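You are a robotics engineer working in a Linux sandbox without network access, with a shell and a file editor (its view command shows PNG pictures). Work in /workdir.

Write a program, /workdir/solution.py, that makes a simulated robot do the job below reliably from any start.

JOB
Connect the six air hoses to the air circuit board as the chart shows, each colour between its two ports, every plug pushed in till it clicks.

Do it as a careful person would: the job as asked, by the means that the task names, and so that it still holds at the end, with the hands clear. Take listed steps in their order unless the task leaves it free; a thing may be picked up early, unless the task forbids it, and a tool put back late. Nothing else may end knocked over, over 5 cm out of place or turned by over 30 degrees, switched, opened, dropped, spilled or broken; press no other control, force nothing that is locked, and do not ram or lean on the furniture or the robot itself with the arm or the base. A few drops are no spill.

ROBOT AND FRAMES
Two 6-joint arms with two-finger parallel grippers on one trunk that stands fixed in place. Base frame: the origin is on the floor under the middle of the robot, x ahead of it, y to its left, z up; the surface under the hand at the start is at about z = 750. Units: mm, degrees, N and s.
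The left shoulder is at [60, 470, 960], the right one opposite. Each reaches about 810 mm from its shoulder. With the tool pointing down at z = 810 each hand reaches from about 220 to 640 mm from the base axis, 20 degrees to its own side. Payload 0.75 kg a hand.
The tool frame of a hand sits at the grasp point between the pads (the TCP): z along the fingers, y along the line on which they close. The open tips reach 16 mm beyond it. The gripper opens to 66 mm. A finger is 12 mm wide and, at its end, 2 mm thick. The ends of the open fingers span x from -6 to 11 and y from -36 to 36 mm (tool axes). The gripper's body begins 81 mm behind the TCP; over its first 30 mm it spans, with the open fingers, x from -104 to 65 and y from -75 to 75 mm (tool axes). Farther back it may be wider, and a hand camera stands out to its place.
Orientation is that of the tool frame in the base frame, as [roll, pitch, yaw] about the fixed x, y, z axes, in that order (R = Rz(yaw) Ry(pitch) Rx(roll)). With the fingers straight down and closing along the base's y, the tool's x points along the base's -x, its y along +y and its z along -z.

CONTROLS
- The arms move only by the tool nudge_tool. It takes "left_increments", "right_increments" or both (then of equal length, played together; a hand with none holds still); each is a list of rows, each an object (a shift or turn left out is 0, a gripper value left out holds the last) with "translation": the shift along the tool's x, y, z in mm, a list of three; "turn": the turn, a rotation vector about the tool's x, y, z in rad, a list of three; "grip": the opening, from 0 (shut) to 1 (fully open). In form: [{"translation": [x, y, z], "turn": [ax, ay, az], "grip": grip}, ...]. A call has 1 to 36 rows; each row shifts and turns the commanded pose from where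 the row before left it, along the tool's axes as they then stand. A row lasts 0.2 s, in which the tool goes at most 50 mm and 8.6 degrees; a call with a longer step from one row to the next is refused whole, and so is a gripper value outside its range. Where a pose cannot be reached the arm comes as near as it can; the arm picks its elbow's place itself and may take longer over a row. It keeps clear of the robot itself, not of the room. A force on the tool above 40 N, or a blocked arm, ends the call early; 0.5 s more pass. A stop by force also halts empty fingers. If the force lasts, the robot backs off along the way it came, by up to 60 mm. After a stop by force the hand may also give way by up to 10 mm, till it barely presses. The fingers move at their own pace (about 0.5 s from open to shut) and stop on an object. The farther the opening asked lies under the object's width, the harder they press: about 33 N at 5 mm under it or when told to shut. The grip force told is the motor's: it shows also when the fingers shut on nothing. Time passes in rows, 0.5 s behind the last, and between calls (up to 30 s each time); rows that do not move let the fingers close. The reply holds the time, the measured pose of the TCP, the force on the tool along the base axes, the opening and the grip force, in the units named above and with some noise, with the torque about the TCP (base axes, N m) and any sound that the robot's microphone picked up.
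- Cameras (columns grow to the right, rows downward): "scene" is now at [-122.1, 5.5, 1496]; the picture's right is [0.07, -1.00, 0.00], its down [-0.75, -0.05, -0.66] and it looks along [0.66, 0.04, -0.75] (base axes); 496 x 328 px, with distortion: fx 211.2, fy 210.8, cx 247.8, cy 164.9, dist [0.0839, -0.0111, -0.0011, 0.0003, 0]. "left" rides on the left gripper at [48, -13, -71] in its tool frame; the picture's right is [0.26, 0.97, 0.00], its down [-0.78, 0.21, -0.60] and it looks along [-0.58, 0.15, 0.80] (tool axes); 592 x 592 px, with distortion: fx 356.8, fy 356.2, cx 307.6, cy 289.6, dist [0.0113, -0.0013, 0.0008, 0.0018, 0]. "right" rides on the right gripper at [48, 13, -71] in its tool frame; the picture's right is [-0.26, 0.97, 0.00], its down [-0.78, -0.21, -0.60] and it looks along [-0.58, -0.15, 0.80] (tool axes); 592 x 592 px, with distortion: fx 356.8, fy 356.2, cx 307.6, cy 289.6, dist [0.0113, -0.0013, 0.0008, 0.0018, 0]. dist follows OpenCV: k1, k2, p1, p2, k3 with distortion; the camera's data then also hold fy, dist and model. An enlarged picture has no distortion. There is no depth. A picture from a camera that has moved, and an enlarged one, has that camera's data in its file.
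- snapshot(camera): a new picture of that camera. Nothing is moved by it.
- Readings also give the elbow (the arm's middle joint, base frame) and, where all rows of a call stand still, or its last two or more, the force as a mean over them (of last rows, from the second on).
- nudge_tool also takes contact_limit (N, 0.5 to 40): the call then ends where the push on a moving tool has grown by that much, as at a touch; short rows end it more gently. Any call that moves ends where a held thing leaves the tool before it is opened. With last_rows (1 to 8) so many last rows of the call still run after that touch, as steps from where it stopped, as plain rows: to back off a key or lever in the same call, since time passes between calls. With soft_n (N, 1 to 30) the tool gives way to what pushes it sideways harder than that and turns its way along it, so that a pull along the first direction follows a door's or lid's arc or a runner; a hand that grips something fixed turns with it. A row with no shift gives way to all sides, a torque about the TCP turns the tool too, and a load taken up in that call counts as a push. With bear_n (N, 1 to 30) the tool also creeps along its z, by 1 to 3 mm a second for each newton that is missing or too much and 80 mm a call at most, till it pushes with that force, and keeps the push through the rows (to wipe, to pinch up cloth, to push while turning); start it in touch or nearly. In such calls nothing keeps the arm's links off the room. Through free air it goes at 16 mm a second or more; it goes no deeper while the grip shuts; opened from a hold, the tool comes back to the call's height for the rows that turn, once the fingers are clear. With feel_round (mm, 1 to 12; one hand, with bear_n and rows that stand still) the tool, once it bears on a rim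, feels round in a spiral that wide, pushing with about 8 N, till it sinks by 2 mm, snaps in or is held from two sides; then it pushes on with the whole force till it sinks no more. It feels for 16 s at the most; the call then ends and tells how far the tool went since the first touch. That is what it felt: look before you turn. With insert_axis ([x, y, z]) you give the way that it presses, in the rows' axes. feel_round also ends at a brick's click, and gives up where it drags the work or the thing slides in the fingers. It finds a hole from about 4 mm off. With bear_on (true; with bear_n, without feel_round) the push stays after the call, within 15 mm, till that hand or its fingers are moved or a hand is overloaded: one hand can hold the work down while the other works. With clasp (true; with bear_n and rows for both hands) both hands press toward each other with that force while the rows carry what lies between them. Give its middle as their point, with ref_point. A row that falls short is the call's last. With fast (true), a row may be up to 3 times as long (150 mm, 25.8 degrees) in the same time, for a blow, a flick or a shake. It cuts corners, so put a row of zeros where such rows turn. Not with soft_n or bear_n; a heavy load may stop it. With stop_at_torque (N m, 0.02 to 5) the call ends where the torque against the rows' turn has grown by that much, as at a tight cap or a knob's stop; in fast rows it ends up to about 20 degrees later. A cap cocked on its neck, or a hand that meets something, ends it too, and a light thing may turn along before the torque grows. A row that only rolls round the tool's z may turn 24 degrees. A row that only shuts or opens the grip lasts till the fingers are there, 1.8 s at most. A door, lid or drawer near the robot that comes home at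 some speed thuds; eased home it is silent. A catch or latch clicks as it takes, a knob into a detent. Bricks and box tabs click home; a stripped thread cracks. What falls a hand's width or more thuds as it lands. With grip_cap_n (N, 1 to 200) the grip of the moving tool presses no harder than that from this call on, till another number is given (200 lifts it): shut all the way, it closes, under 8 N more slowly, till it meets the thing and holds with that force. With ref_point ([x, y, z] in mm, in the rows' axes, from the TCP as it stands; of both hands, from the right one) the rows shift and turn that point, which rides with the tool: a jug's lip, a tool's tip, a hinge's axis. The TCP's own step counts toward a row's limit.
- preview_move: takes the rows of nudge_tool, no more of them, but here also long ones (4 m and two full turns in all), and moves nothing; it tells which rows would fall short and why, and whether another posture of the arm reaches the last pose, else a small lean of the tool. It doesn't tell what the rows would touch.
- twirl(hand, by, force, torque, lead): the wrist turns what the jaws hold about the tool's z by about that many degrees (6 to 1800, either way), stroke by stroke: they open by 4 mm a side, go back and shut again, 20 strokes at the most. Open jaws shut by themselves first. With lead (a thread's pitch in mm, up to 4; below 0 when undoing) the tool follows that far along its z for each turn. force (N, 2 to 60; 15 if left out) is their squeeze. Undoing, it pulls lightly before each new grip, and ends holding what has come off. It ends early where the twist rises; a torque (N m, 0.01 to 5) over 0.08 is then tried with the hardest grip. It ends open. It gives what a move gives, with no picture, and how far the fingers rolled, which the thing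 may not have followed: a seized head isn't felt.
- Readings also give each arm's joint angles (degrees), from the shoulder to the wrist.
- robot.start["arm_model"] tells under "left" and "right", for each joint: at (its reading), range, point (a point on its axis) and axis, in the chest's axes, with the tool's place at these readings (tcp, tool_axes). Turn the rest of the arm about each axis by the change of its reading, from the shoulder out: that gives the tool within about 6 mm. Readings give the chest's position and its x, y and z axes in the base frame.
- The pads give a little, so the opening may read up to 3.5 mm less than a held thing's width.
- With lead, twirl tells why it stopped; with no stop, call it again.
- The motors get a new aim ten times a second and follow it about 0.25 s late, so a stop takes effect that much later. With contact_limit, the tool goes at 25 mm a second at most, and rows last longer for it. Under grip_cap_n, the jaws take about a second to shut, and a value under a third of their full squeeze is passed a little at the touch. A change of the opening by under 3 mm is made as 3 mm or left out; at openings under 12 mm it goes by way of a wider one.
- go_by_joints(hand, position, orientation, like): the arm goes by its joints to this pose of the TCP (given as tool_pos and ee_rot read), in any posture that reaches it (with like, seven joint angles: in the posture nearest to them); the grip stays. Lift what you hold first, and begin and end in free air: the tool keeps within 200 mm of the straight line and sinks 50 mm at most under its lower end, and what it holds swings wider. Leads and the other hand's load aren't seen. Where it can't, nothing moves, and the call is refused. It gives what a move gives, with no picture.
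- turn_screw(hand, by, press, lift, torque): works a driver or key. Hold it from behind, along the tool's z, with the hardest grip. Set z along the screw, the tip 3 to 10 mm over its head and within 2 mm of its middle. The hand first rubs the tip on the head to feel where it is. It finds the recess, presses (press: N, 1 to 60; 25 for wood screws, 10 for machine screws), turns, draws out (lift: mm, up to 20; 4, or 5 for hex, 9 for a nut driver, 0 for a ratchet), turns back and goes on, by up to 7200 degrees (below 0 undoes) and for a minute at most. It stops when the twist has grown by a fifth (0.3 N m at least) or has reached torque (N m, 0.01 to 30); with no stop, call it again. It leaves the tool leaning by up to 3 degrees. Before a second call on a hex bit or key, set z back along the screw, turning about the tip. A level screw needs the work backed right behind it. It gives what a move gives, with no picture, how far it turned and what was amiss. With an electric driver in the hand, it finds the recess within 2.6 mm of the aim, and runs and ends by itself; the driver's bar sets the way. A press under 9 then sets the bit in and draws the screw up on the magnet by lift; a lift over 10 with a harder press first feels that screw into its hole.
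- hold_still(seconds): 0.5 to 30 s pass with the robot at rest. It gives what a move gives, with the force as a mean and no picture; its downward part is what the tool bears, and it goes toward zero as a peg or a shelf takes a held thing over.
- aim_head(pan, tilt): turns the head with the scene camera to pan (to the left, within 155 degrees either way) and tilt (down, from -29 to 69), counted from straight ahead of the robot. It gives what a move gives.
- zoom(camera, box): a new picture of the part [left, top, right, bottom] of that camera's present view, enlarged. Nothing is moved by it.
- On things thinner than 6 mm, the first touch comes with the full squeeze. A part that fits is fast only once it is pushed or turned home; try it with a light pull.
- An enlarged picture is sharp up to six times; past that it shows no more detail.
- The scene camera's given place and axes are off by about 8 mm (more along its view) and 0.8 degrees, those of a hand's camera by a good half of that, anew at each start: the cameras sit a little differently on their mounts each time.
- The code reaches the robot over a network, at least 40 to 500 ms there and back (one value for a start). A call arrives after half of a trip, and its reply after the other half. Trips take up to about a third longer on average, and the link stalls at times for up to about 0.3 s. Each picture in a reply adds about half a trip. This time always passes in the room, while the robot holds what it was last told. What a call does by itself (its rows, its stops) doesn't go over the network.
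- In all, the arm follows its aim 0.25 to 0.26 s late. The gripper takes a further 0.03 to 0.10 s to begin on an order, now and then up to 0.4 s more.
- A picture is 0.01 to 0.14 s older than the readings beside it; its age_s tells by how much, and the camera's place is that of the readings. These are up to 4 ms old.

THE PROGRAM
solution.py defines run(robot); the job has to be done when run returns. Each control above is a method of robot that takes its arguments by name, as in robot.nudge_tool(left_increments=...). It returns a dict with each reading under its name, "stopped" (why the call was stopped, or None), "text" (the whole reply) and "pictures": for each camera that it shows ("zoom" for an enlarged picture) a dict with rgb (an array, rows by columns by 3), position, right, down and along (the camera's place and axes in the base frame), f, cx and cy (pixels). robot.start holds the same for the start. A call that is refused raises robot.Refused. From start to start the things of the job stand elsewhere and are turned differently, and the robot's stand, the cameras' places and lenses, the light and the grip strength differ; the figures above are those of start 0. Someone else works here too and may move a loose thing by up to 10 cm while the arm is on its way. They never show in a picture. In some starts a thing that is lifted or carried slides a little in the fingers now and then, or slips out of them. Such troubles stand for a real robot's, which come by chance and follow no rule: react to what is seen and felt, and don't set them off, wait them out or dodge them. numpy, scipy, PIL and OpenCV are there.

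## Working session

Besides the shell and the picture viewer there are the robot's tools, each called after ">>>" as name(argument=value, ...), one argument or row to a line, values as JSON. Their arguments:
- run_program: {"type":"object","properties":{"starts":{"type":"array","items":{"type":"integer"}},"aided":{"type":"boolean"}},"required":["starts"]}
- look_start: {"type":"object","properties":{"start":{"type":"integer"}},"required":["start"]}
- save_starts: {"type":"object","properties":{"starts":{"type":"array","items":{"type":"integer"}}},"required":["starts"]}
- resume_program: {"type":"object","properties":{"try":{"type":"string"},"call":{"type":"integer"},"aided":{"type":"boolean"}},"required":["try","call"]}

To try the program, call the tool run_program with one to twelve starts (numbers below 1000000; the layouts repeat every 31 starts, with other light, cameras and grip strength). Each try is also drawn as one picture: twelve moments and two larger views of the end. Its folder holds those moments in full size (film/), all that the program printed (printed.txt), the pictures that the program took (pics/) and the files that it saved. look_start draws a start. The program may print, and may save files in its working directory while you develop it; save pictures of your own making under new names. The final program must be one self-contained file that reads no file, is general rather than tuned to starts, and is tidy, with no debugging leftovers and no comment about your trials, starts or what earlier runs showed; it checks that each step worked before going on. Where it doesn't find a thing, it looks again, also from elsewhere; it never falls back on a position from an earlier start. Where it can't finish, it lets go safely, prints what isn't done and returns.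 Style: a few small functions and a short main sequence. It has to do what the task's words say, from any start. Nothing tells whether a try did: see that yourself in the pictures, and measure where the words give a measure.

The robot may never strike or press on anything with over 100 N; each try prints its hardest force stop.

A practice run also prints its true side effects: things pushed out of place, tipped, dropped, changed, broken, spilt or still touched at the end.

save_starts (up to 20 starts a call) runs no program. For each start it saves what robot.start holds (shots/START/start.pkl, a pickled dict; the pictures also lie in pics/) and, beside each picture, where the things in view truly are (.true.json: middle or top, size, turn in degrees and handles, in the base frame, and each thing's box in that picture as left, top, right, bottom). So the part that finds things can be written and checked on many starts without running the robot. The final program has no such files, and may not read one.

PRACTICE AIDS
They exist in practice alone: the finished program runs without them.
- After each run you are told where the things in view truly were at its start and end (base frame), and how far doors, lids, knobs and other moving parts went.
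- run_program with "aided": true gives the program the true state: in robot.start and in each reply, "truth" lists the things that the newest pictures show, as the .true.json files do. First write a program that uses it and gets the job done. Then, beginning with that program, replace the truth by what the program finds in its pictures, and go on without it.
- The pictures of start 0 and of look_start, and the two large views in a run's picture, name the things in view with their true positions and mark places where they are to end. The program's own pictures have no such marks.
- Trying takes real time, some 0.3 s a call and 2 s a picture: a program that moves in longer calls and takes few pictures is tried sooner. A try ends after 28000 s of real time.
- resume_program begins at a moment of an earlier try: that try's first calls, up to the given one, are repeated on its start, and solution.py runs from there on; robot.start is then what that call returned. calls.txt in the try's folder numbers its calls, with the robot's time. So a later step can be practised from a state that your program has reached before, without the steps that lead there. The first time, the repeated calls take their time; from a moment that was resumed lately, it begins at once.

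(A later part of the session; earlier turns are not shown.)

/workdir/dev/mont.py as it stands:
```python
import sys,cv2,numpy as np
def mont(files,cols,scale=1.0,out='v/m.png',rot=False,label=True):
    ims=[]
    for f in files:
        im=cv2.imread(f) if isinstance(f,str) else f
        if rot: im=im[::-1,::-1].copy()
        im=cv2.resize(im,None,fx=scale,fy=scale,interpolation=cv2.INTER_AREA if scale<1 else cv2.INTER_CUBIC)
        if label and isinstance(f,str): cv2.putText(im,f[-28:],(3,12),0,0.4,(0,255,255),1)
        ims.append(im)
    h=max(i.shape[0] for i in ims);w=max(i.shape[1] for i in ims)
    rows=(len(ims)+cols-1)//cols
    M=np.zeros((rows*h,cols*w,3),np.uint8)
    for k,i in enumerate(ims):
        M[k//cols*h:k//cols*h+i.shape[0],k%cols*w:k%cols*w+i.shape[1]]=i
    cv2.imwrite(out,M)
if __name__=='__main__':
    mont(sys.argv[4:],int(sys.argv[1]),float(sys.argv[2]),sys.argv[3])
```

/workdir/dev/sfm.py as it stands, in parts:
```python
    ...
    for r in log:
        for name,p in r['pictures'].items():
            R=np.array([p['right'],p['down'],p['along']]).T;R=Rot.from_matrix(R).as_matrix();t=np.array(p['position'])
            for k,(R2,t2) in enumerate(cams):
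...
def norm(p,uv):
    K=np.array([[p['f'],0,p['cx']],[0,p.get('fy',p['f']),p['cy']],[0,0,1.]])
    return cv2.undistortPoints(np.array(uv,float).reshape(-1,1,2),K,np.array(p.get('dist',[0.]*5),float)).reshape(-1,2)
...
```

View /workdir/v/m.png

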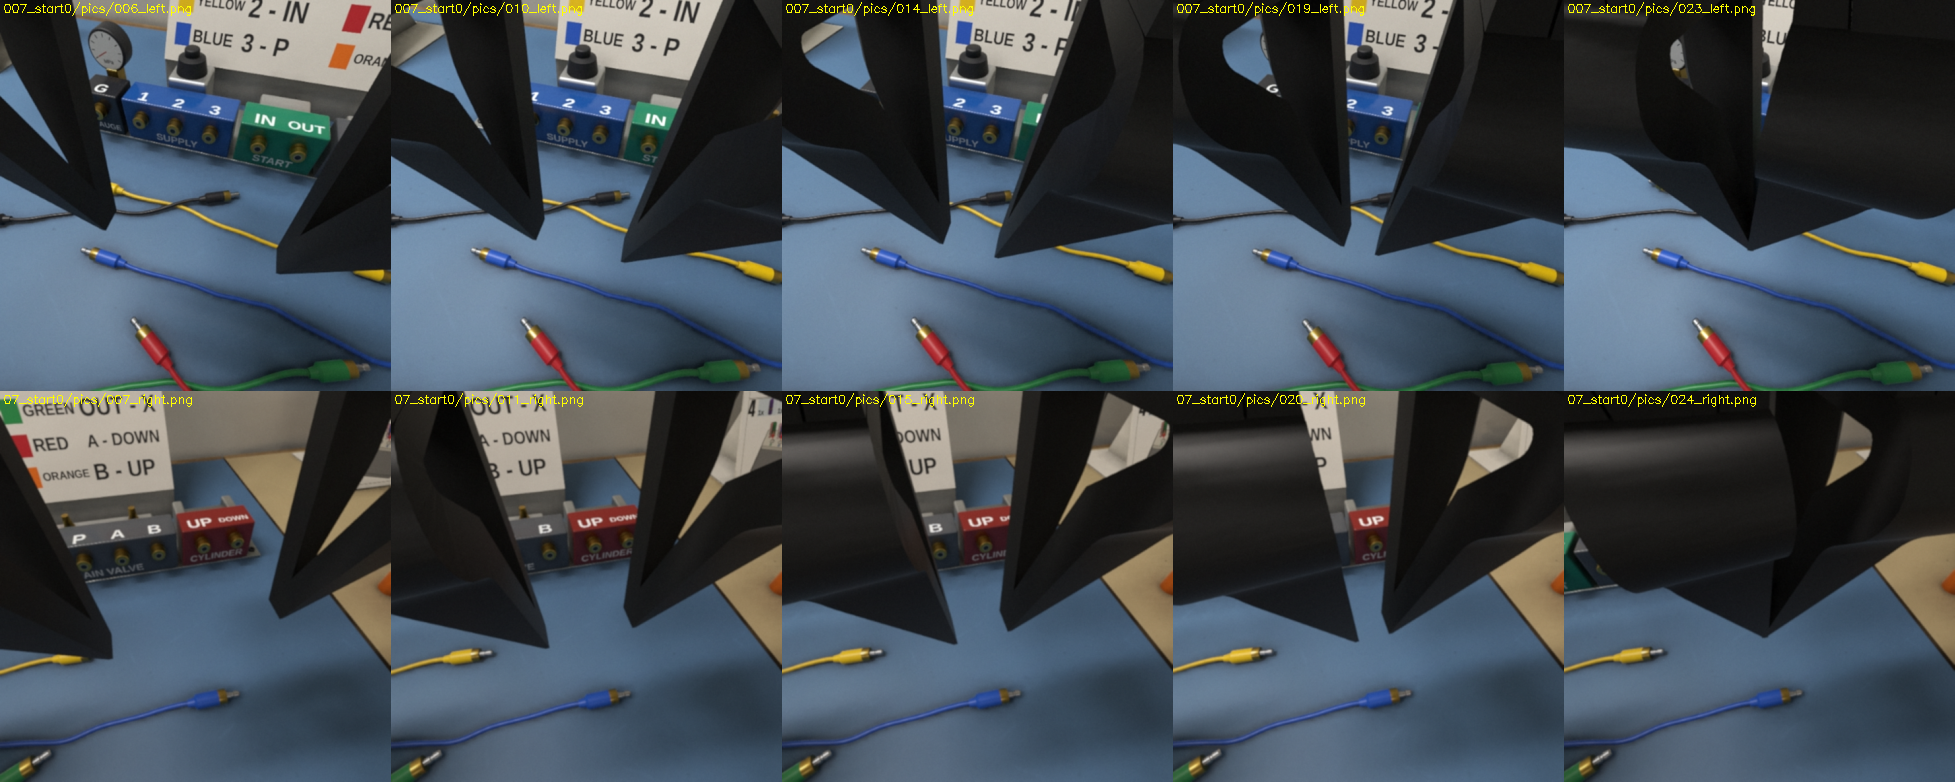

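View /workdir/v/a.png

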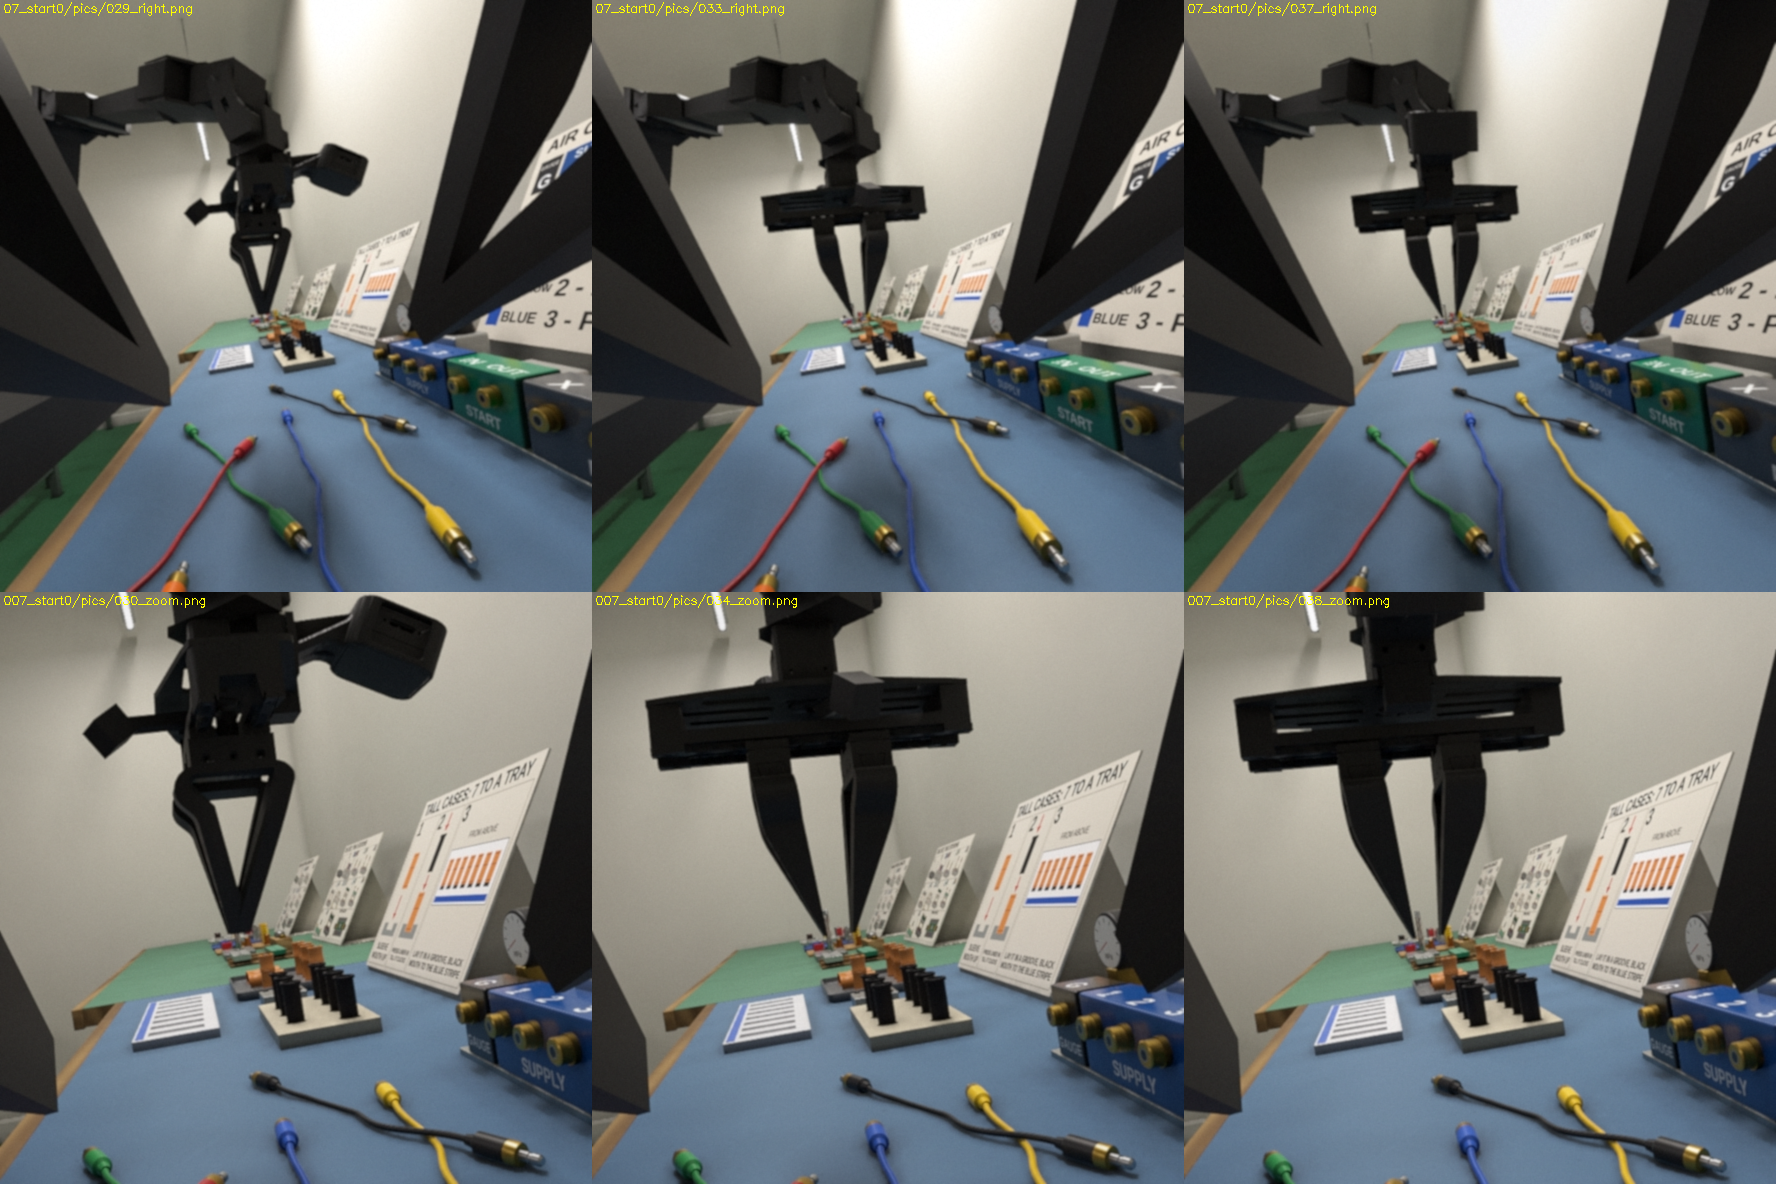

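```bash
cd /workdir; cat > dev/col.py <<'E'
import pickle,cv2,numpy as np,sys; sys.path.insert(0,'dev')
from mont import mont
np.set_printoptions(precision=2,suppress=True,linewidth=170)
def rect(p,x0,x1,y0,y1,z,s):
    R=np.array([p['right'],p['down'],p['along']]).T
    y,x=np.meshgrid(np.arange(y1,y0,-s),np.arange(x1,x0,-s))
    q=(np.stack([x,y,x*0+z],-1)-p['position'])@R
    K=np.array([[p['f'],0,p['cx']],[0,p.get('fy',p['f']),p['cy']],[0,0,1.]])
    uv=cv2.projectPoints(q.reshape(-1,1,3),np.zeros(3),np.zeros(3),K,np.array(p['dist'],float))[0].reshape(x.shape+(2,)).astype(np.float32)
    return cv2.remap(p['rgb'],uv,None,cv2.INTER_LINEAR)
ims=[];H=np.zeros((500,500,3));N=np.zeros((500,500))
for i in range(31):
    d=pickle.load(open(f'shots/{i}/start.pkl','rb'))
    im=rect(d['pictures']['scene'],120,800,-550,600,770,3)[...,::-1].copy()
    for x in range(200,800,100):im[int((800-x)/3),::4]=255
    for y in range(-400,600,200):im[::4,int((600-y)/3)]=255
    cv2.putText(im,str(i),(2,14),0,.5,(0,255,255));ims.append(im)
    out=[]
    for c in ('scene','left','right'):
        p=d['pictures'][c];r=rect(p,230,520,-250,300,752,1).reshape(-1,3).astype(float);r=r[r.sum(1)>130]
        m=np.median(r,0);out.append(m)
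        if c!='scene':
            r=cv2.GaussianBlur(rect(p,200,520,-280,330,752,1),(0,0),.7).reshape(-1,3).astype(float);r=r[r.sum(1)>100]
            l=np.log((r+8)/(m+8));u=((l[:,0]-l[:,1])*125+150).astype(int).clip(0,499);v=((l[:,2]-l[:,1])*125+330).astype(int).clip(0,499)
            np.add.at(H,(v,u),r[:,::-1]);np.add.at(N,(v,u),1)
    print(i,*out)
mont(ims,5,1,'v/m.png')
im=H/np.maximum(N,1)[...,None];im=im/im.max(2,keepdims=True).clip(1)*np.clip(np.log1p(N)/5,0,1)[...,None]*255
im=cv2.resize(im,None,fx=2,fy=2).astype(np.uint8)
for k in np.arange(-3,3,.5):
    a=int((k*125+150)*2);b=int((k*125+330)*2)
    if 0<=a<1000:im[::5,a]=255;cv2.putText(im,str(k),(a,12),0,.4,(255,255,255))
    if 0<=b<1000:im[b,::5]=255;cv2.putText(im,str(k),(0,b),0,.4,(255,255,255))
cv2.imwrite('v/a.png',im)
E
python3 dev/col.py
```

```text
0 [ 82. 109. 137.] [ 93. 117. 145.] [ 74.  94. 116.]
1 [ 77.  95. 110.] [ 99. 124. 146.] [105. 128. 150.]
2 [ 84. 113. 143.] [ 98. 129. 160.] [ 95. 121. 147.]
3 [ 94. 119. 139.] [101. 132. 153.] [110. 136. 158.]
4 [105. 135. 159.] [114. 145. 169.] [ 94. 124. 148.]
5 [105. 142. 174.] [131. 162. 194.] [107. 134. 163.]
6 [ 90. 117. 150.] [113. 146. 187.] [108. 136. 174.]
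7 [ 70.  96. 123.] [ 78. 101. 125.] [ 75.  99. 126.]
8 [ 74.  92. 115.] [110. 131. 153.] [102. 124. 152.]
9 [ 89. 115. 147.] [ 96. 127. 158.] [ 85. 130. 184.]
10 [103. 137. 163.] [124. 159. 191.] [101. 133. 162.]
11 [ 91. 127. 157.] [125. 158. 183.] [100. 125. 145.]
12 [ 85. 113. 143.] [ 98. 126. 149.] [ 96. 129. 159.]
13 [ 96. 124. 145.] [113. 143. 168.] [ 84. 101. 116.]
14 [ 79. 101. 122.] [104. 132. 160.] [104. 131. 158.]
15 [ 79. 114. 153.] [ 95. 127. 166.] [ 82. 113. 150.]
16 [ 79. 100. 117.] [ 95. 119. 140.] [ 85. 103. 118.]
17 [ 76.  96. 120.] [ 84. 110. 135.] [ 86. 112. 141.]
18 [109. 146. 180.] [119. 151. 184.] [115. 144. 171.]
19 [ 97. 134. 171.] [110. 152. 194.] [ 88. 121. 149.]
20 [ 95. 126. 164.] [106. 129. 165.] [ 86. 114. 149.]
21 [101. 138. 181.] [111. 140. 179.] [108. 141. 184.]
22 [ 83. 109. 136.] [ 60.  83. 105.] [ 81. 110. 140.]
23 [ 87. 111. 141.] [104. 136. 171.] [ 86. 106. 133.]
24 [ 96. 118. 134.] [101. 123. 136.] [115. 139. 159.]
25 [100. 128. 154.] [102. 131. 154.] [104. 134. 161.]
26 [125. 154. 173.] [131. 162. 182.] [142. 166. 184.]
27 [ 97. 123. 142.] [124. 156. 175.] [ 96. 116. 134.]
28 [ 78. 105. 127.] [ 94. 122. 145.] [ 89. 117. 141.]
29 [103. 130. 165.] [102. 130. 158.] [ 90. 115. 155.]
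30 [115. 153. 189.] [114. 148. 179.] [141. 169. 201.]
```

View /workdir/v/m.png

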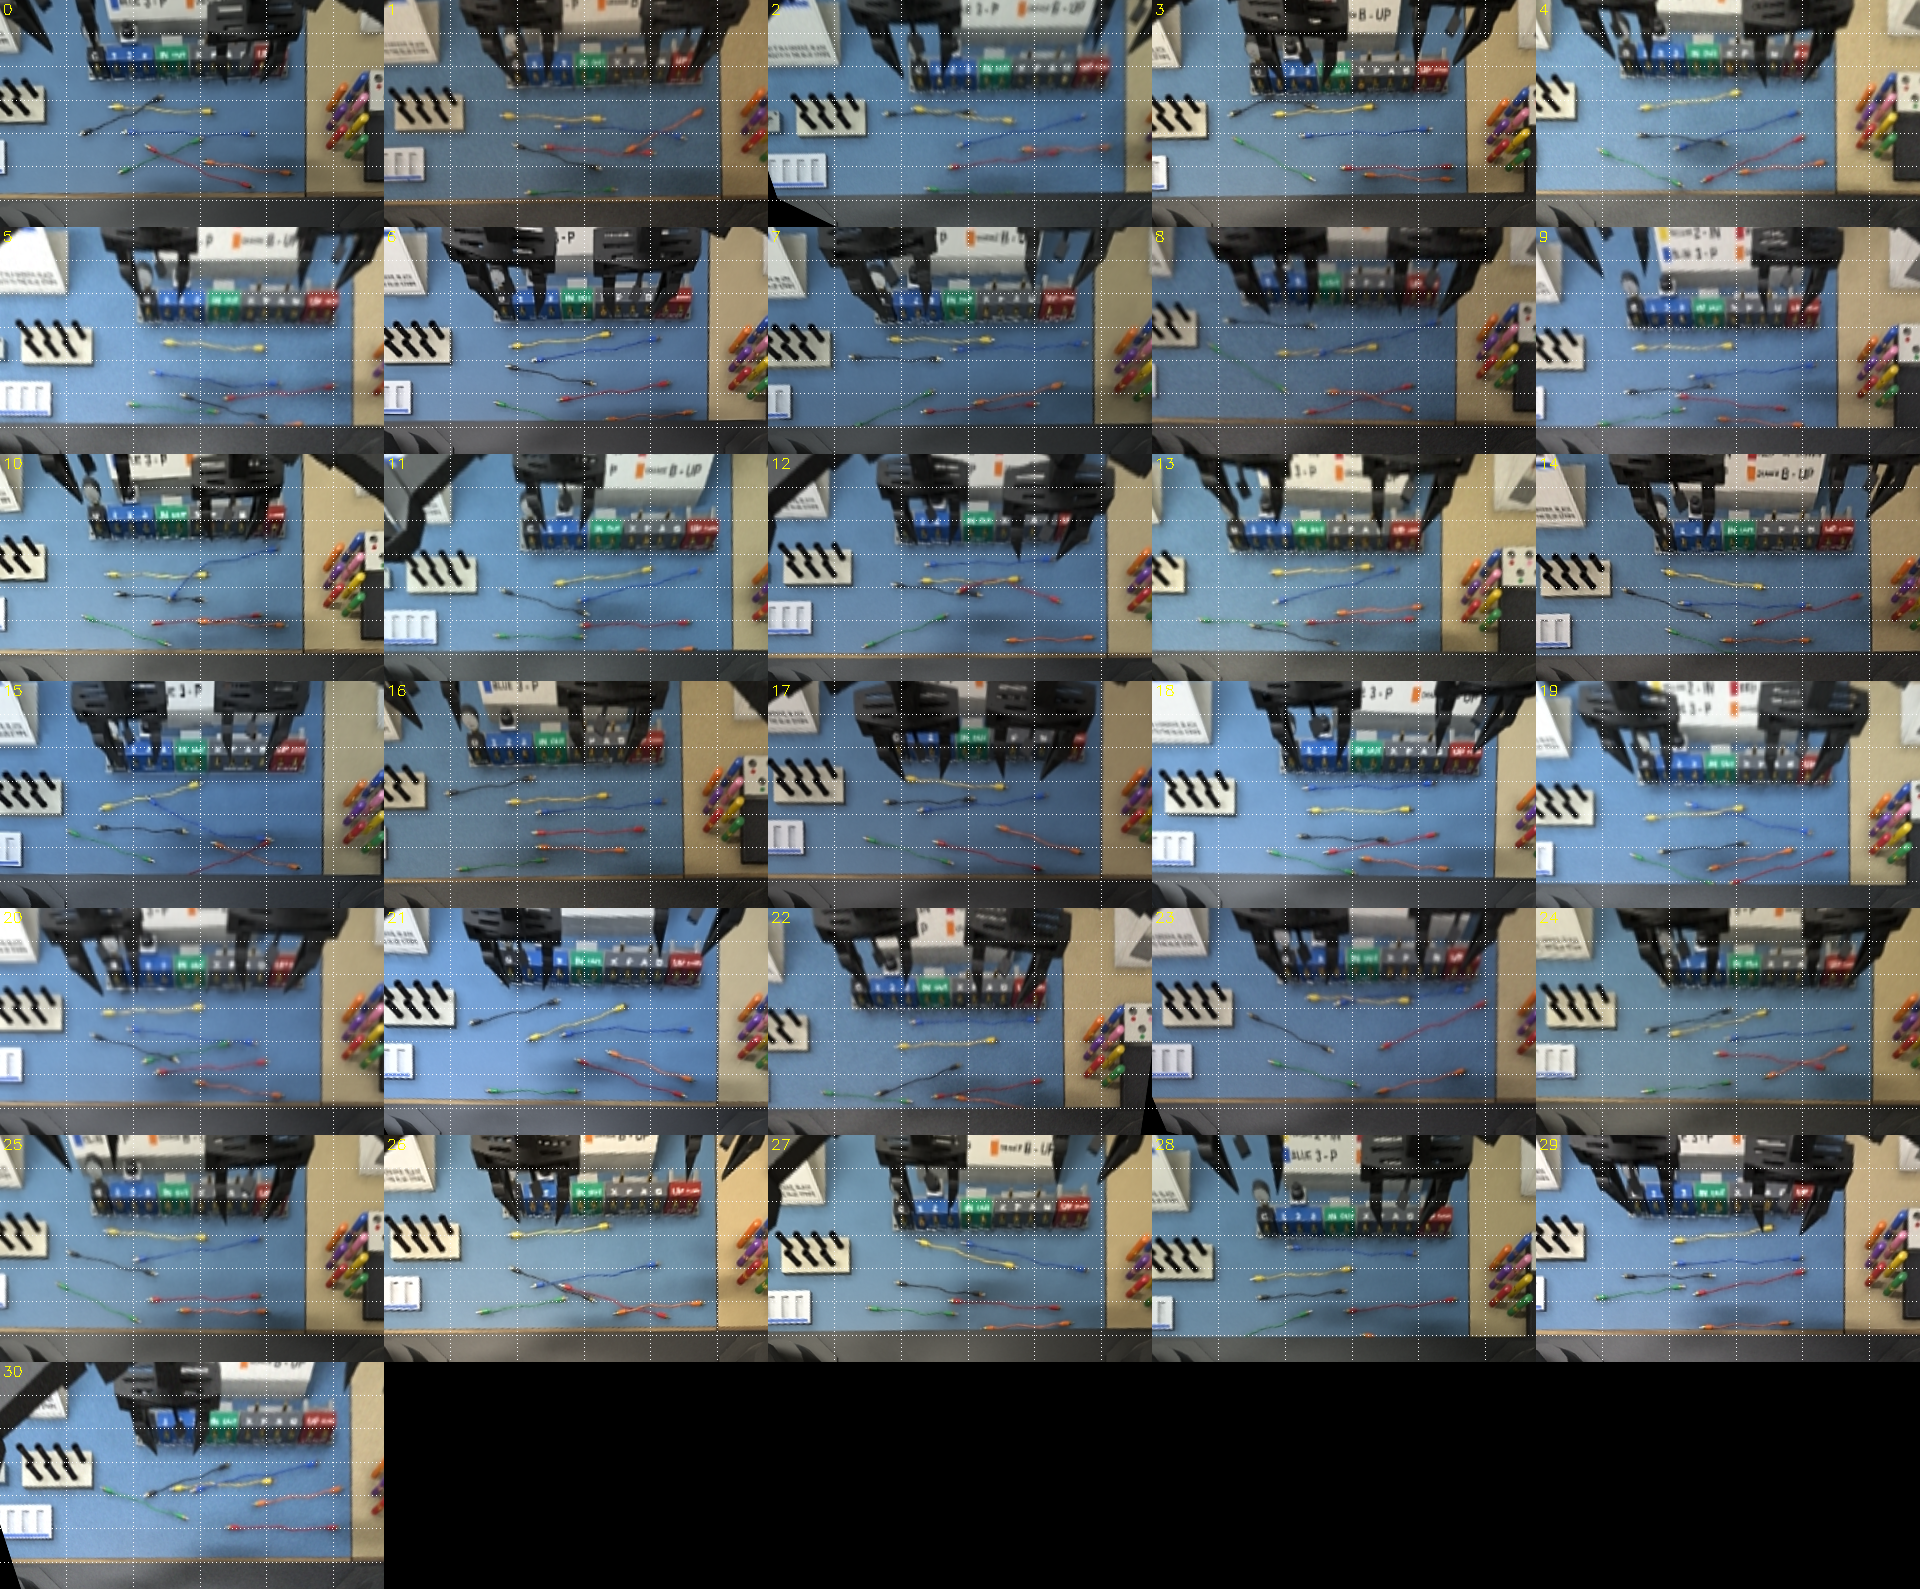

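View /workdir/v/a.png

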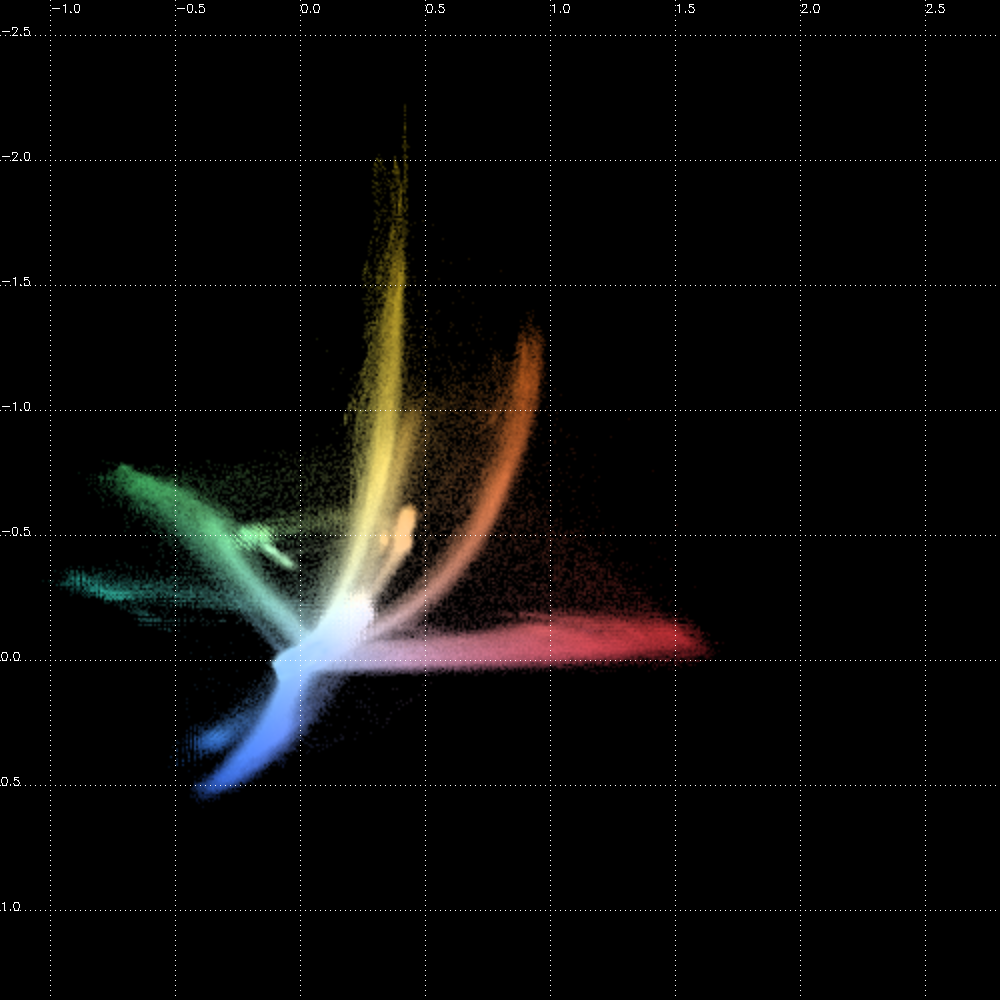

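```bash
cd /workdir; ls dev runs; cat dev/base.py | head -5; python3 - <<'E'
import pickle,numpy as np
for i in (0,5,9,13):
    d=pickle.load(open(f'shots/{i}/start.pkl','rb'))
    for s in ('left','right'):
        m=d['arm_model'][s];P=np.array(m['point']);p=d['pictures'][s]
        print(i,s,P[1],np.linalg.norm(P[3]-P[1]).round(1),np.linalg.norm(P[5]-P[3]).round(1),np.linalg.norm(m['tcp']-P[5]).round(1),d['chest position'],p['f'],p['cx'],p['cy'],p['dist'],m['at'],d[s+'_tool_pos'],d[s+'_ee_rot'])
E
```

```text
dev:
an1.py
an2.py
base.py
col.py
kin.py
meas.py
meas2.py
meas3.py
meas4.py
meas5.py
meas6.py
mont.py
sfm.py

runs:
002_start1
004_start0
005_start0
006_start0
006_start7
007_start0
import numpy as np, cv2, pickle, time
from scipy.spatial.transform import Rotation as Rot
np.set_printoptions(precision=1,suppress=True,linewidth=160)
def rpy(a): return Rot.from_euler('xyz',a,degrees=True).as_matrix()
def Rz(d): return rpy([0,0,d])
0 left [ 60. 470.   0.] 305.9 300.0 199.7 [0.0, -0.1, 959.8] 356.8 307.6 289.6 [ 0.0113 -0.0013  0.0008  0.0018  0.    ] [49.25, 1.32, 0.0, 75.82, 0.0, 103.46, 49.2] [293.0, 199.8, 1125.4] [179.5, -0.3, 180.0]
0 right [  60. -470.    0.] 305.8 300.0 199.7 [0.0, -0.1, 959.8] 356.8 307.6 289.6 [ 0.0113 -0.0013  0.0008  0.0018  0.    ] [53.32, 23.68, 0.0, 66.58, 0.08, 90.66, 53.16] [341.8, -91.3, 1009.8] [-179.3, -0.6, -179.9]
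5 left [ 60. 470.   0.] 305.8 300.1 199.7 [0.0, 0.1, 960.1] 356.8 307.6 289.6 [ 0.0113 -0.0013  0.0008  0.0018  0.    ] [54.24, 28.14, 0.0, 59.28, 0.03, 93.44, 54.1] [346.6, 71.5, 1010.3] [179.3, -0.5, 179.9]
5 right [  60. -470.    0.] 305.9 300.0 199.8 [0.0, 0.1, 960.1] 356.8 307.6 289.6 [ 0.0113 -0.0013  0.0008  0.0018  0.    ] [39.62, 3.38, 0.0, 90.66, 0.07, 86.6, 39.45] [348.1, -231.2, 1035.3] [-179.7, -0.5, -179.9]
9 left [ 60. 470.   0.] 305.8 300.0 199.7 [0.1, 0.0, 959.8] 356.8 307.6 289.6 [ 0.0113 -0.0013  0.0008  0.0018  0.    ] [49.45, 3.02, 0.01, 74.12, -0.03, 103.46, 49.27] [298.0, 192.2, 1123.3] [179.5, -0.3, 179.9]
9 right [  60. -470.    0.] 305.9 300.0 199.7 [0.1, 0.0, 959.8] 356.8 307.6 289.6 [ 0.0113 -0.0013  0.0008  0.0018  0.    ] [53.54, 24.57, 0.0, 65.03, 0.03, 91.18, 53.37] [342.7, -87.1, 1010.6] [-179.4, -0.4, -179.9]
13 left [ 60. 470.   0.] 305.9 300.0 199.7 [0.1, -0.0, 960.0] 356.8 307.6 289.6 [ 0.0113 -0.0013  0.0008  0.0018  0.    ] [49.7, 3.9, 0.0, 82.29, 0.01, 94.51, 49.6] [303.8, 182.7, 1075.5] [179.5, -0.4, 179.9]
13 right [  60. -470.    0.] 305.8 300.0 199.7 [0.1, -0.0, 960.0] 356.8 307.6 289.6 [ 0.0113 -0.0013  0.0008  0.0018  0.    ] [61.25, 22.81, 0.0, 55.25, -0.09, 102.62, 61.21] [282.8, -64.8, 1075.7] [-179.4, -0.2, 180.0]
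```

```bash
cd /workdir; mkdir -p src; cat > src/a_geom.py <<'E'
import itertools

import cv2
import numpy as np
from scipy.optimize import least_squares, linear_sum_assignment
from scipy.spatial.transform import Rotation

TABLE_Z = 750.0

# The board's frame: origin amid the port mouths, x into the ports, y to the left, z up.
PORT_Y = np.array([255, 201, 159, 117, 63, 21, -33, -75, -117, -159, -213, -255.0])
PORT_NAMES = "G 1 2 3 IN OUT X P A B UP DOWN".split()
PORT_HEIGHT = 38.0
BLOCKS = ((0, 0, (0.5, 0.4, 0.33)), (1, 3, (0.5, 0.75, 1.1)), (4, 5, (0.45, 1.1, 0.7)),
          (6, 9, (1.0, 0.85, 0.75)), (10, 11, (1.7, 0.4, 0.3)))
FACE_X, TOP_Z = 12.0, 21.0


# ---------------------------------------------------------------- geometry

def rot(axes, degrees):
    return Rotation.from_euler(axes, degrees, degrees=True).as_matrix()


def frame(turn=np.eye(3), place=(0, 0, 0)):
    pose = np.eye(4)
    pose[:3, :3], pose[:3, 3] = turn, place
    return pose


def shift(x=0.0, y=0.0, z=0.0):
    return frame(place=(x, y, z))


def twist(six):
    """The pose given by three shifts (mm) and a rotation vector (degrees)."""
    return frame(Rotation.from_rotvec(six[3:], degrees=True).as_matrix(), six[:3])


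def untwist(pose):
    return np.r_[pose[:3, 3], Rotation.from_matrix(pose[:3, :3]).as_rotvec(degrees=True)]


def apply(pose, points):
    return np.asarray(points, float) @ pose[:3, :3].T + pose[:3, 3]


def grid(xs, ys, zs):
    """All combinations of the coordinates; an axis given as one number is dropped."""
    return np.stack(np.meshgrid(xs, ys, zs, indexing="ij"), -1).squeeze()


def heading(pose):
    return np.degrees(np.arctan2(pose[1, 0], pose[0, 0]))


def wrap(degrees):
    return (degrees + 180) % 360 - 180


inv, norm = np.linalg.inv, np.linalg.norm
DOWN = np.diag([-1.0, 1.0, -1.0])
E
cat > src/b_view.py <<'E'


# ---------------------------------------------------------------- pictures

class View:
    """A picture with its camera's pose; colours are given relative to the mat's."""

    def __init__(self, picture, mat=None):
        axes = np.array([picture[k] for k in ("right", "down", "along")]).T
        self.pose = frame(Rotation.from_matrix(axes).as_matrix(), picture["position"])
        self.focal = np.array([picture["f"], picture.get("fy", picture["f"])])
        self.centre = np.array([picture["cx"], picture["cy"]])
        self.dist = picture.get("dist", np.zeros(5))
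        self.rgb = picture["rgb"].astype(np.float32) + 6
        self.mat = self.mat_colour() if mat is None else mat
        self.rgb /= self.mat.astype(np.float32)

    def mat_colour(self):
        red, green, blue = cv2.blur(self.rgb, (5, 5)).reshape(-1, 3).T
        bluish = (red < 0.9 * green) & (red > 0.62 * green) & (blue > 1.07 * green) \
            & (blue < 1.42 * green) & (green > 60)
        return np.median(self.rgb.reshape(-1, 3)[bluish], axis=0)

    def project(self, points):
        local = (points - self.pose[:3, 3]) @ self.pose[:3, :3]
        x, y = np.moveaxis(local[..., :2] / np.maximum(local[..., 2:], 1e-3), -1, 0)
        k1, k2, p1, p2, _ = self.dist
        r2 = np.minimum(x * x + y * y, 4)
        gain = 1 + k1 * r2 + k2 * r2 * r2 + 2 * (p1 * y + p2 * x)
        return np.stack([x * gain + p2 * r2, y * gain + p1 * r2], -1) * self.focal + self.centre

    def at(self, pixels):
        """Colours at a table of pixels; zero outside the picture."""
        return cv2.remap(self.rgb, np.clip(pixels, -9, 9999).astype(np.float32), None, cv2.INTER_LINEAR)

    def colours(self, points):
        return self.at(self.project(points))


def brassiness(rgb):
    return np.maximum(rgb[..., :2].min(-1) - rgb[..., 2], 0) / (rgb.sum(-1) + 0.1)


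def chroma(rgb):
    """Colour without brightness; the mat and all outside the picture are at zero."""
    return (rgb - rgb.mean(-1, keepdims=True)) / (rgb.sum(-1, keepdims=True) + 0.1)


def peak(values, index):
    """The place of a maximum between its neighbours in a row of values."""
    before, top, after = values[index - 1:index + 2]
    return index + 0.5 * (before - after) / min(before - 2 * top + after, -1e-9)


def solve(residuals, start, spread, scale):
    """Robust least squares that keeps within about `spread` of zero where the data say nothing."""
    def both(x):
        misses = residuals(x) / scale
        return np.r_[np.sign(misses) * np.sqrt(np.log1p(misses ** 2)), x / spread]
    return least_squares(both, start, x_scale=spread, method="lm", max_nfev=120).x
E
cat > src/c_board.py <<'E'


# ---------------------------------------------------------------- the board

def match_blocks(view, guess, reach):
    """The board's pose from the row of coloured blocks, and how well it matches."""
    step, (half_x, half_y) = 3.0, (45, 300)
    xs, ys = (np.arange(-half, half + 1, step) for half in (half_x, half_y))
    model = np.ones((len(xs), len(ys), 3), np.float32)
    for first, last, colour in BLOCKS:
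        model[np.ix_(abs(xs) < 34, (ys < PORT_Y[first] + 24) & (ys > PORT_Y[last] - 24))] = colour
    best = (-1, guess)
    for yaw in np.arange(-12, 13, 1.5):
        pose = guess @ frame(rot("z", yaw))
        seen = view.colours(apply(pose, grid(np.arange(-half_x - reach, half_x + reach + 1, step) + 12,
                                             np.arange(-half_y - reach, half_y + reach + 1, step), TOP_Z)))
        scores = cv2.matchTemplate(chroma(seen), chroma(model), cv2.TM_CCORR_NORMED)
        _, score, _, (col, row) = cv2.minMaxLoc(scores)
        if score > best[0]:
            best = (score, pose @ shift(row * step - reach, col * step - reach))
    return best[1], best[0]


def port_pixels(view, board, reach):
    """Which empty ports show within `reach` of their places, and their pixels."""
    step = 0.25
    small, large = (np.arange(-half, half + 0.1, step) for half in (5.25, 5.25 + reach))
    ring = np.clip(np.hypot(*np.meshgrid(small, small)) - 3.3, 0, 1).astype(np.float32)
    ports, pixels = [], []
    for port, y in enumerate(PORT_Y):
        brass = brassiness(view.colours(apply(board, grid(0, y + large, large))))
        scores = cv2.matchTemplate(brass, ring, cv2.TM_CCOEFF) / (ring.size * ring.var())
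        scores = np.minimum(scores / 0.08, 1) * cv2.matchTemplate(brass, ring, cv2.TM_CCOEFF_NORMED)
        _, score, _, (col, row) = cv2.minMaxLoc(scores)
        if score > 0.8 and 0 < min(row, col) and max(row, col) < len(scores) - 1:
            dy, dz = np.array([peak(scores[:, col], row), peak(scores[row], col)]) * step - reach
            ports.append(port)
            pixels.append(view.project(apply(board, (0, y + dy, dz))))
    return np.array(ports, int), np.array(pixels).reshape(-1, 2)
E
cat > src/d_arm.py <<'E'


# ---------------------------------------------------------------- the arms

TOOL_ON_WRIST = rot("y", -90) @ DOWN
PLAY = np.array([0.2, 1.2, 0.52, 0.18, 0.22, 0.18])     # half the friction band of each joint, degrees
SAG = np.array([0.0, -0.6, 0.0, 0.0, 0.0, 0.0])


class Arm:
    """Moves one hand to true poses: it allows for joint friction and for the readings' error."""

    def __init__(self, robot, side):
        self.robot, self.side = robot, side
        model = robot.start["arm_model"][side]
        points = np.array(model["point"] + [model["tcp"]])[[1, 3, 5, 7]]
        self.shoulder = points[0] + robot.start["chest position"]
        self.upper, self.fore, self.hand = norm(np.diff(points, axis=0), axis=1)
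        self.bend, self.offset = np.eye(3), np.zeros(3)
        self.sag = SAG.copy()
        self.take_readings(robot.start)
        self.command = self.motor_pose(self.q)

    def forearm(self, q):
        return rot("ZY", (q[0], q[1] + q[2] - 90))

    def motor_pose(self, q, bend=np.eye(3), offset=0.0):
        forearm = self.forearm(q)
        wrist = self.shoulder + rot("ZY", q[:2])[:, 2] * self.upper + forearm[:, 0] * self.fore
        turn = forearm @ bend @ rot("XYX", q[3:]) @ TOOL_ON_WRIST
        return frame(turn, wrist + turn[:, 2] * self.hand + offset)

    def motor_angles(self, pose, bend=np.eye(3), offset=0.0):
        x, y, z = reach = pose[:3, 3] - offset - pose[:3, 2] * self.hand - self.shoulder
        cosine = (reach @ reach - self.upper ** 2 - self.fore ** 2) / (2 * self.upper * self.fore)
        elbow = np.arccos(np.clip(cosine, -1, 1))
        lean = np.arctan2(np.hypot(x, y), z) - np.arctan2(self.fore * np.sin(elbow),
                                                          self.upper + self.fore * np.cos(elbow))
        q = np.degrees([np.arctan2(y, x), lean, elbow])
        wrist = (self.forearm(q) @ bend).T @ pose[:3, :3] @ TOOL_ON_WRIST.T
        return np.r_[q, Rotation.from_matrix(wrist).as_euler("XYX", degrees=True)]

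    def angles(self, pose):
        return self.motor_angles(pose, self.bend, self.offset)

    @property
    def pose(self):
        return self.motor_pose(self.q, self.bend, self.offset)

    def take_readings(self, reply):
        self.reply = reply
        self.read = frame(rot("xyz", reply[self.side + "_ee_rot"]), reply[self.side + "_tool_pos"])
        self.q = self.motor_angles(self.read)

    def send(self, commands, grip=None, **options):
        """Plays a list of commanded joint angles as rows."""
        rows = []
        for q in commands:
            goal = self.motor_pose(q)
            step = untwist(inv(self.command) @ goal)
            count = int(max(norm(step[:3]) / 48, norm(step[3:]) / 8.4)) + 1
            for k in range(count):
                along = twist(np.r_[0, 0, 0, step[3:] * k / count])[:3, :3]
                rows.append({"translation": (step[:3] @ along / count).tolist(),
                             "turn": np.radians(step[3:] / count).tolist()})
            self.command = goal
        if grip is not None:
            rows[0]["grip"] = grip
        for first in range(0, len(rows), 36):
            self.take_readings(self.robot.nudge_tool(**{self.side + "_increments": rows[first:first + 36]}, **options))
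            if self.reply["stopped"]:
                break

    def follow(self, path, grip=None):
        """Goes through these joint angles, leading each joint by its friction band."""
        steps = np.diff([self.q, *path], axis=0)
        leads = PLAY * np.clip(steps / 0.04, -1, 1)
        self.send(list(path + self.sag + leads), grip)
        moved = abs(self.q - path[-1] + steps.sum(0)) > 0.15
        self.sag += 0.4 * moved * (abs(steps[-1]) > 0.04) * np.clip(path[-1] - self.q, -1, 1)

    def move(self, goal, pace=30.0, grip=None):
        """Takes the TCP along a straight line; the hand spins the way that its wrist allows."""
        start, first, last = self.pose, self.q, self.angles(goal)
        count = int(max(norm(goal[:3, 3] - start[:3, 3]) / pace, abs(last - first)[3:].max() * 4 / pace)) + 1
        path = []
        for part in np.arange(1, count + 1) / count:
            q = first + (last - first) * part
            between = self.motor_pose(q, self.bend, self.offset)
            between[:3, 3] = start[:3, 3] + (goal - start)[:3, 3] * part
            path.append(np.r_[self.angles(between)[:3], q[3:]])
        self.follow(np.array(path), grip)
E
cat > dev/mk.sh <<'E'
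#!/bin/bash
# mk.sh [experiment]: build solution.py from src (and an experiment that overrides run)
cd /workdir; cat src/*.py > solution.py; cp solution.py dev/lib.py
for f in "$@"; do cat $f >> solution.py; done
python3 -m py_compile solution.py
E
chmod +x dev/mk.sh; cat > dev/t1.py <<'E'
from lib import *
import pickle
np.set_printoptions(precision=2,suppress=True,linewidth=170)
class R: pass
for i in range(31):
    d=pickle.load(open(f'shots/{i}/start.pkl','rb'));r=R();r.start=d
    v=View(d['pictures']['scene']);b,s=match_blocks(v,shift(550,0,788),120)
    out=[i,b[:2,3],round(heading(b),1),round(s,2)]
    for side in ('left','right'):
        a=Arm(r,side)
        if i==0:print(a.q,d[side+'_joint angles'],abs(a.pose-a.read).max())
        v=View(d['pictures'][side]);b2,s=match_blocks(v,b,75);out+=[side,b2[:2,3]-b[:2,3],round(heading(b2),1),round(s,2)]
    print(*out)
E
dev/mk.sh; time python3 dev/t1.py
```

```text
[-49.27  12.5   64.66   0.1  103.41 -49.25] [49.2, 1.3, 0.0, 75.8, 0.0, 103.5, 49.2] 1.1368683772161603e-13
[53.33 34.98 55.19  0.06 90.75 53.22] [53.3, 23.7, 0.0, 66.6, 0.1, 90.7, 53.2] 1.1368683772161603e-13
0 [577.  39.] 0.0 0.71 left [ 2.76 -3.23] -4.5 0.37 right [-74.08 -11.73] 9.0 0.6
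1 [545.42 -54.14] 1.5 0.73 left [33.15 -5.13] 1.5 0.36 right [ 31.86 -22.7 ] -3.0 0.6
2 [ 535.07 -117.43] 1.5 0.79 left [-33.   9.] 0.0 0.25 right [-61.84   0.58] 13.5 0.67
3 [525.69  11.37] 1.5 0.73 left [-27.92 -40.52] 3.0 0.37 right [-45.21 -40.57] 9.0 0.59
4 [581.48  56.2 ] -1.5 0.71 left [-28.58 -15.07] 6.0 0.31 right [-19.18 -30.76] -7.5 0.58
5 [ 523. -108.] 0.0 0.8 left [31.22 -2.57] 12.0 0.18 right [-55.75 -11.85] 12.0 0.65
6 [523.64 -24.7 ] 1.5 0.74 left [-20.72  24.97] 6.0 0.37 right [-75.92   2.11] 7.5 0.54
7 [520.48 -18.78] 1.5 0.77 left [68.03 37.93] 13.5 0.36 right [-50.88  22.92] 12.0 0.64
8 [565.  39.] 0.0 0.72 left [51.57 17.1 ] 12.0 0.49 right [21. 15.] 0.0 0.59
9 [499.  45.] 0.0 0.78 left [-10.09 -20.5 ] -3.0 0.32 right [54.07 -1.25] -4.5 0.64
10 [559.  39.] 0.0 0.78 left [-39.  -3.] 0.0 0.37 right [ -6. -12.] 0.0 0.6
11 [516.6  -99.91] 1.5 0.79 left [ 3.15 -2.84] 3.0 0.24 right [-49.58 -32.15] 9.0 0.68
12 [538.32 -63.7 ] 3.0 0.66 left [51.38 13.66] -1.5 0.31 right [23.68 12.62] 1.5 0.56
13 [514.  84.] 0.0 0.79 left [-4.18  5.25] 12.0 0.37 right [33.  3.] 0.0 0.59
14 [512.27 -49.  ] 1.5 0.8 left [ 12. -33.] 0.0 0.35 right [-46.14 -28.21] 12.0 0.69
15 [520.83 -16.55] 3.0 0.79 left [ 7.09 20.66] -3.0 0.32 right [-12.61  11.36] 3.0 0.6
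16 [559.  54.] 0.0 0.77 left [ 9.46 -8.52] 3.0 0.23 right [  0.79 -14.98] 3.0 0.62
17 [565. -54.] 0.0 0.62 left [57.77 88.95] 12.0 0.33 right [12.67 -8.03] 4.5 0.57
18 [532. -78.] 0.0 0.79 left [-8.05 36.22] -1.5 0.36 right [-56.82 -21.28] 12.0 0.58
19 [490.  12.] 0.0 0.72 left [36.6  -6.15] 4.5 0.33 right [ 57.36 -40.62] 4.5 0.61
20 [565.23  -8.6 ] 1.5 0.73 left [31.47 21.63] -10.5 0.32 right [-12.77  14.35] 3.0 0.61
21 [580. -51.] 0.0 0.78 left [  8.21 -30.23] -1.5 0.37 right [-68.3    3.88] 12.0 0.56
22 [500.67  64.31] -1.5 0.74 left [-12.93 -17.35] -3.0 0.35 right [  7.11 -38.35] 10.5 0.58
23 [586. -75.] 0.0 0.67 left [-51.09   0.33] 3.0 0.32 right [-79.76  18.78] 10.5 0.56
24 [571. -60.] 0.0 0.75 left [-6.  9.] 0.0 0.38 right [9.44 5.28] -4.5 0.59
25 [571.94  35.44] -1.5 0.7 left [-2.84  3.15] -3.0 0.37 right [33.38 14.13] -1.5 0.61
26 [571. -45.] 0.0 0.71 left [ -4.25 -23.81] -3.0 0.37 right [-56.82 -21.28] 12.0 0.67
27 [524.66 -63.69] 1.5 0.8 left [9.   0.24] 1.5 0.28 right [-77.13  -0.01] 13.5 0.64
28 [499.  -3.] 0.0 0.77 left [18. -9.] 0.0 0.25 right [-54.07  -5.36] 12.0 0.57
29 [570.13  33.54] 1.5 0.72 left [-9.55 20.76] 1.5 0.38 right [8.92 1.17] 7.5 0.61
30 [ 562. -102.] 0.0 0.75 left [-33.58 -10.26] -3.0 0.28 right [-38.4  -35.77] 12.0 0.64
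real	0m12.086s
user	0m11.595s
sys	0m0.305s
```

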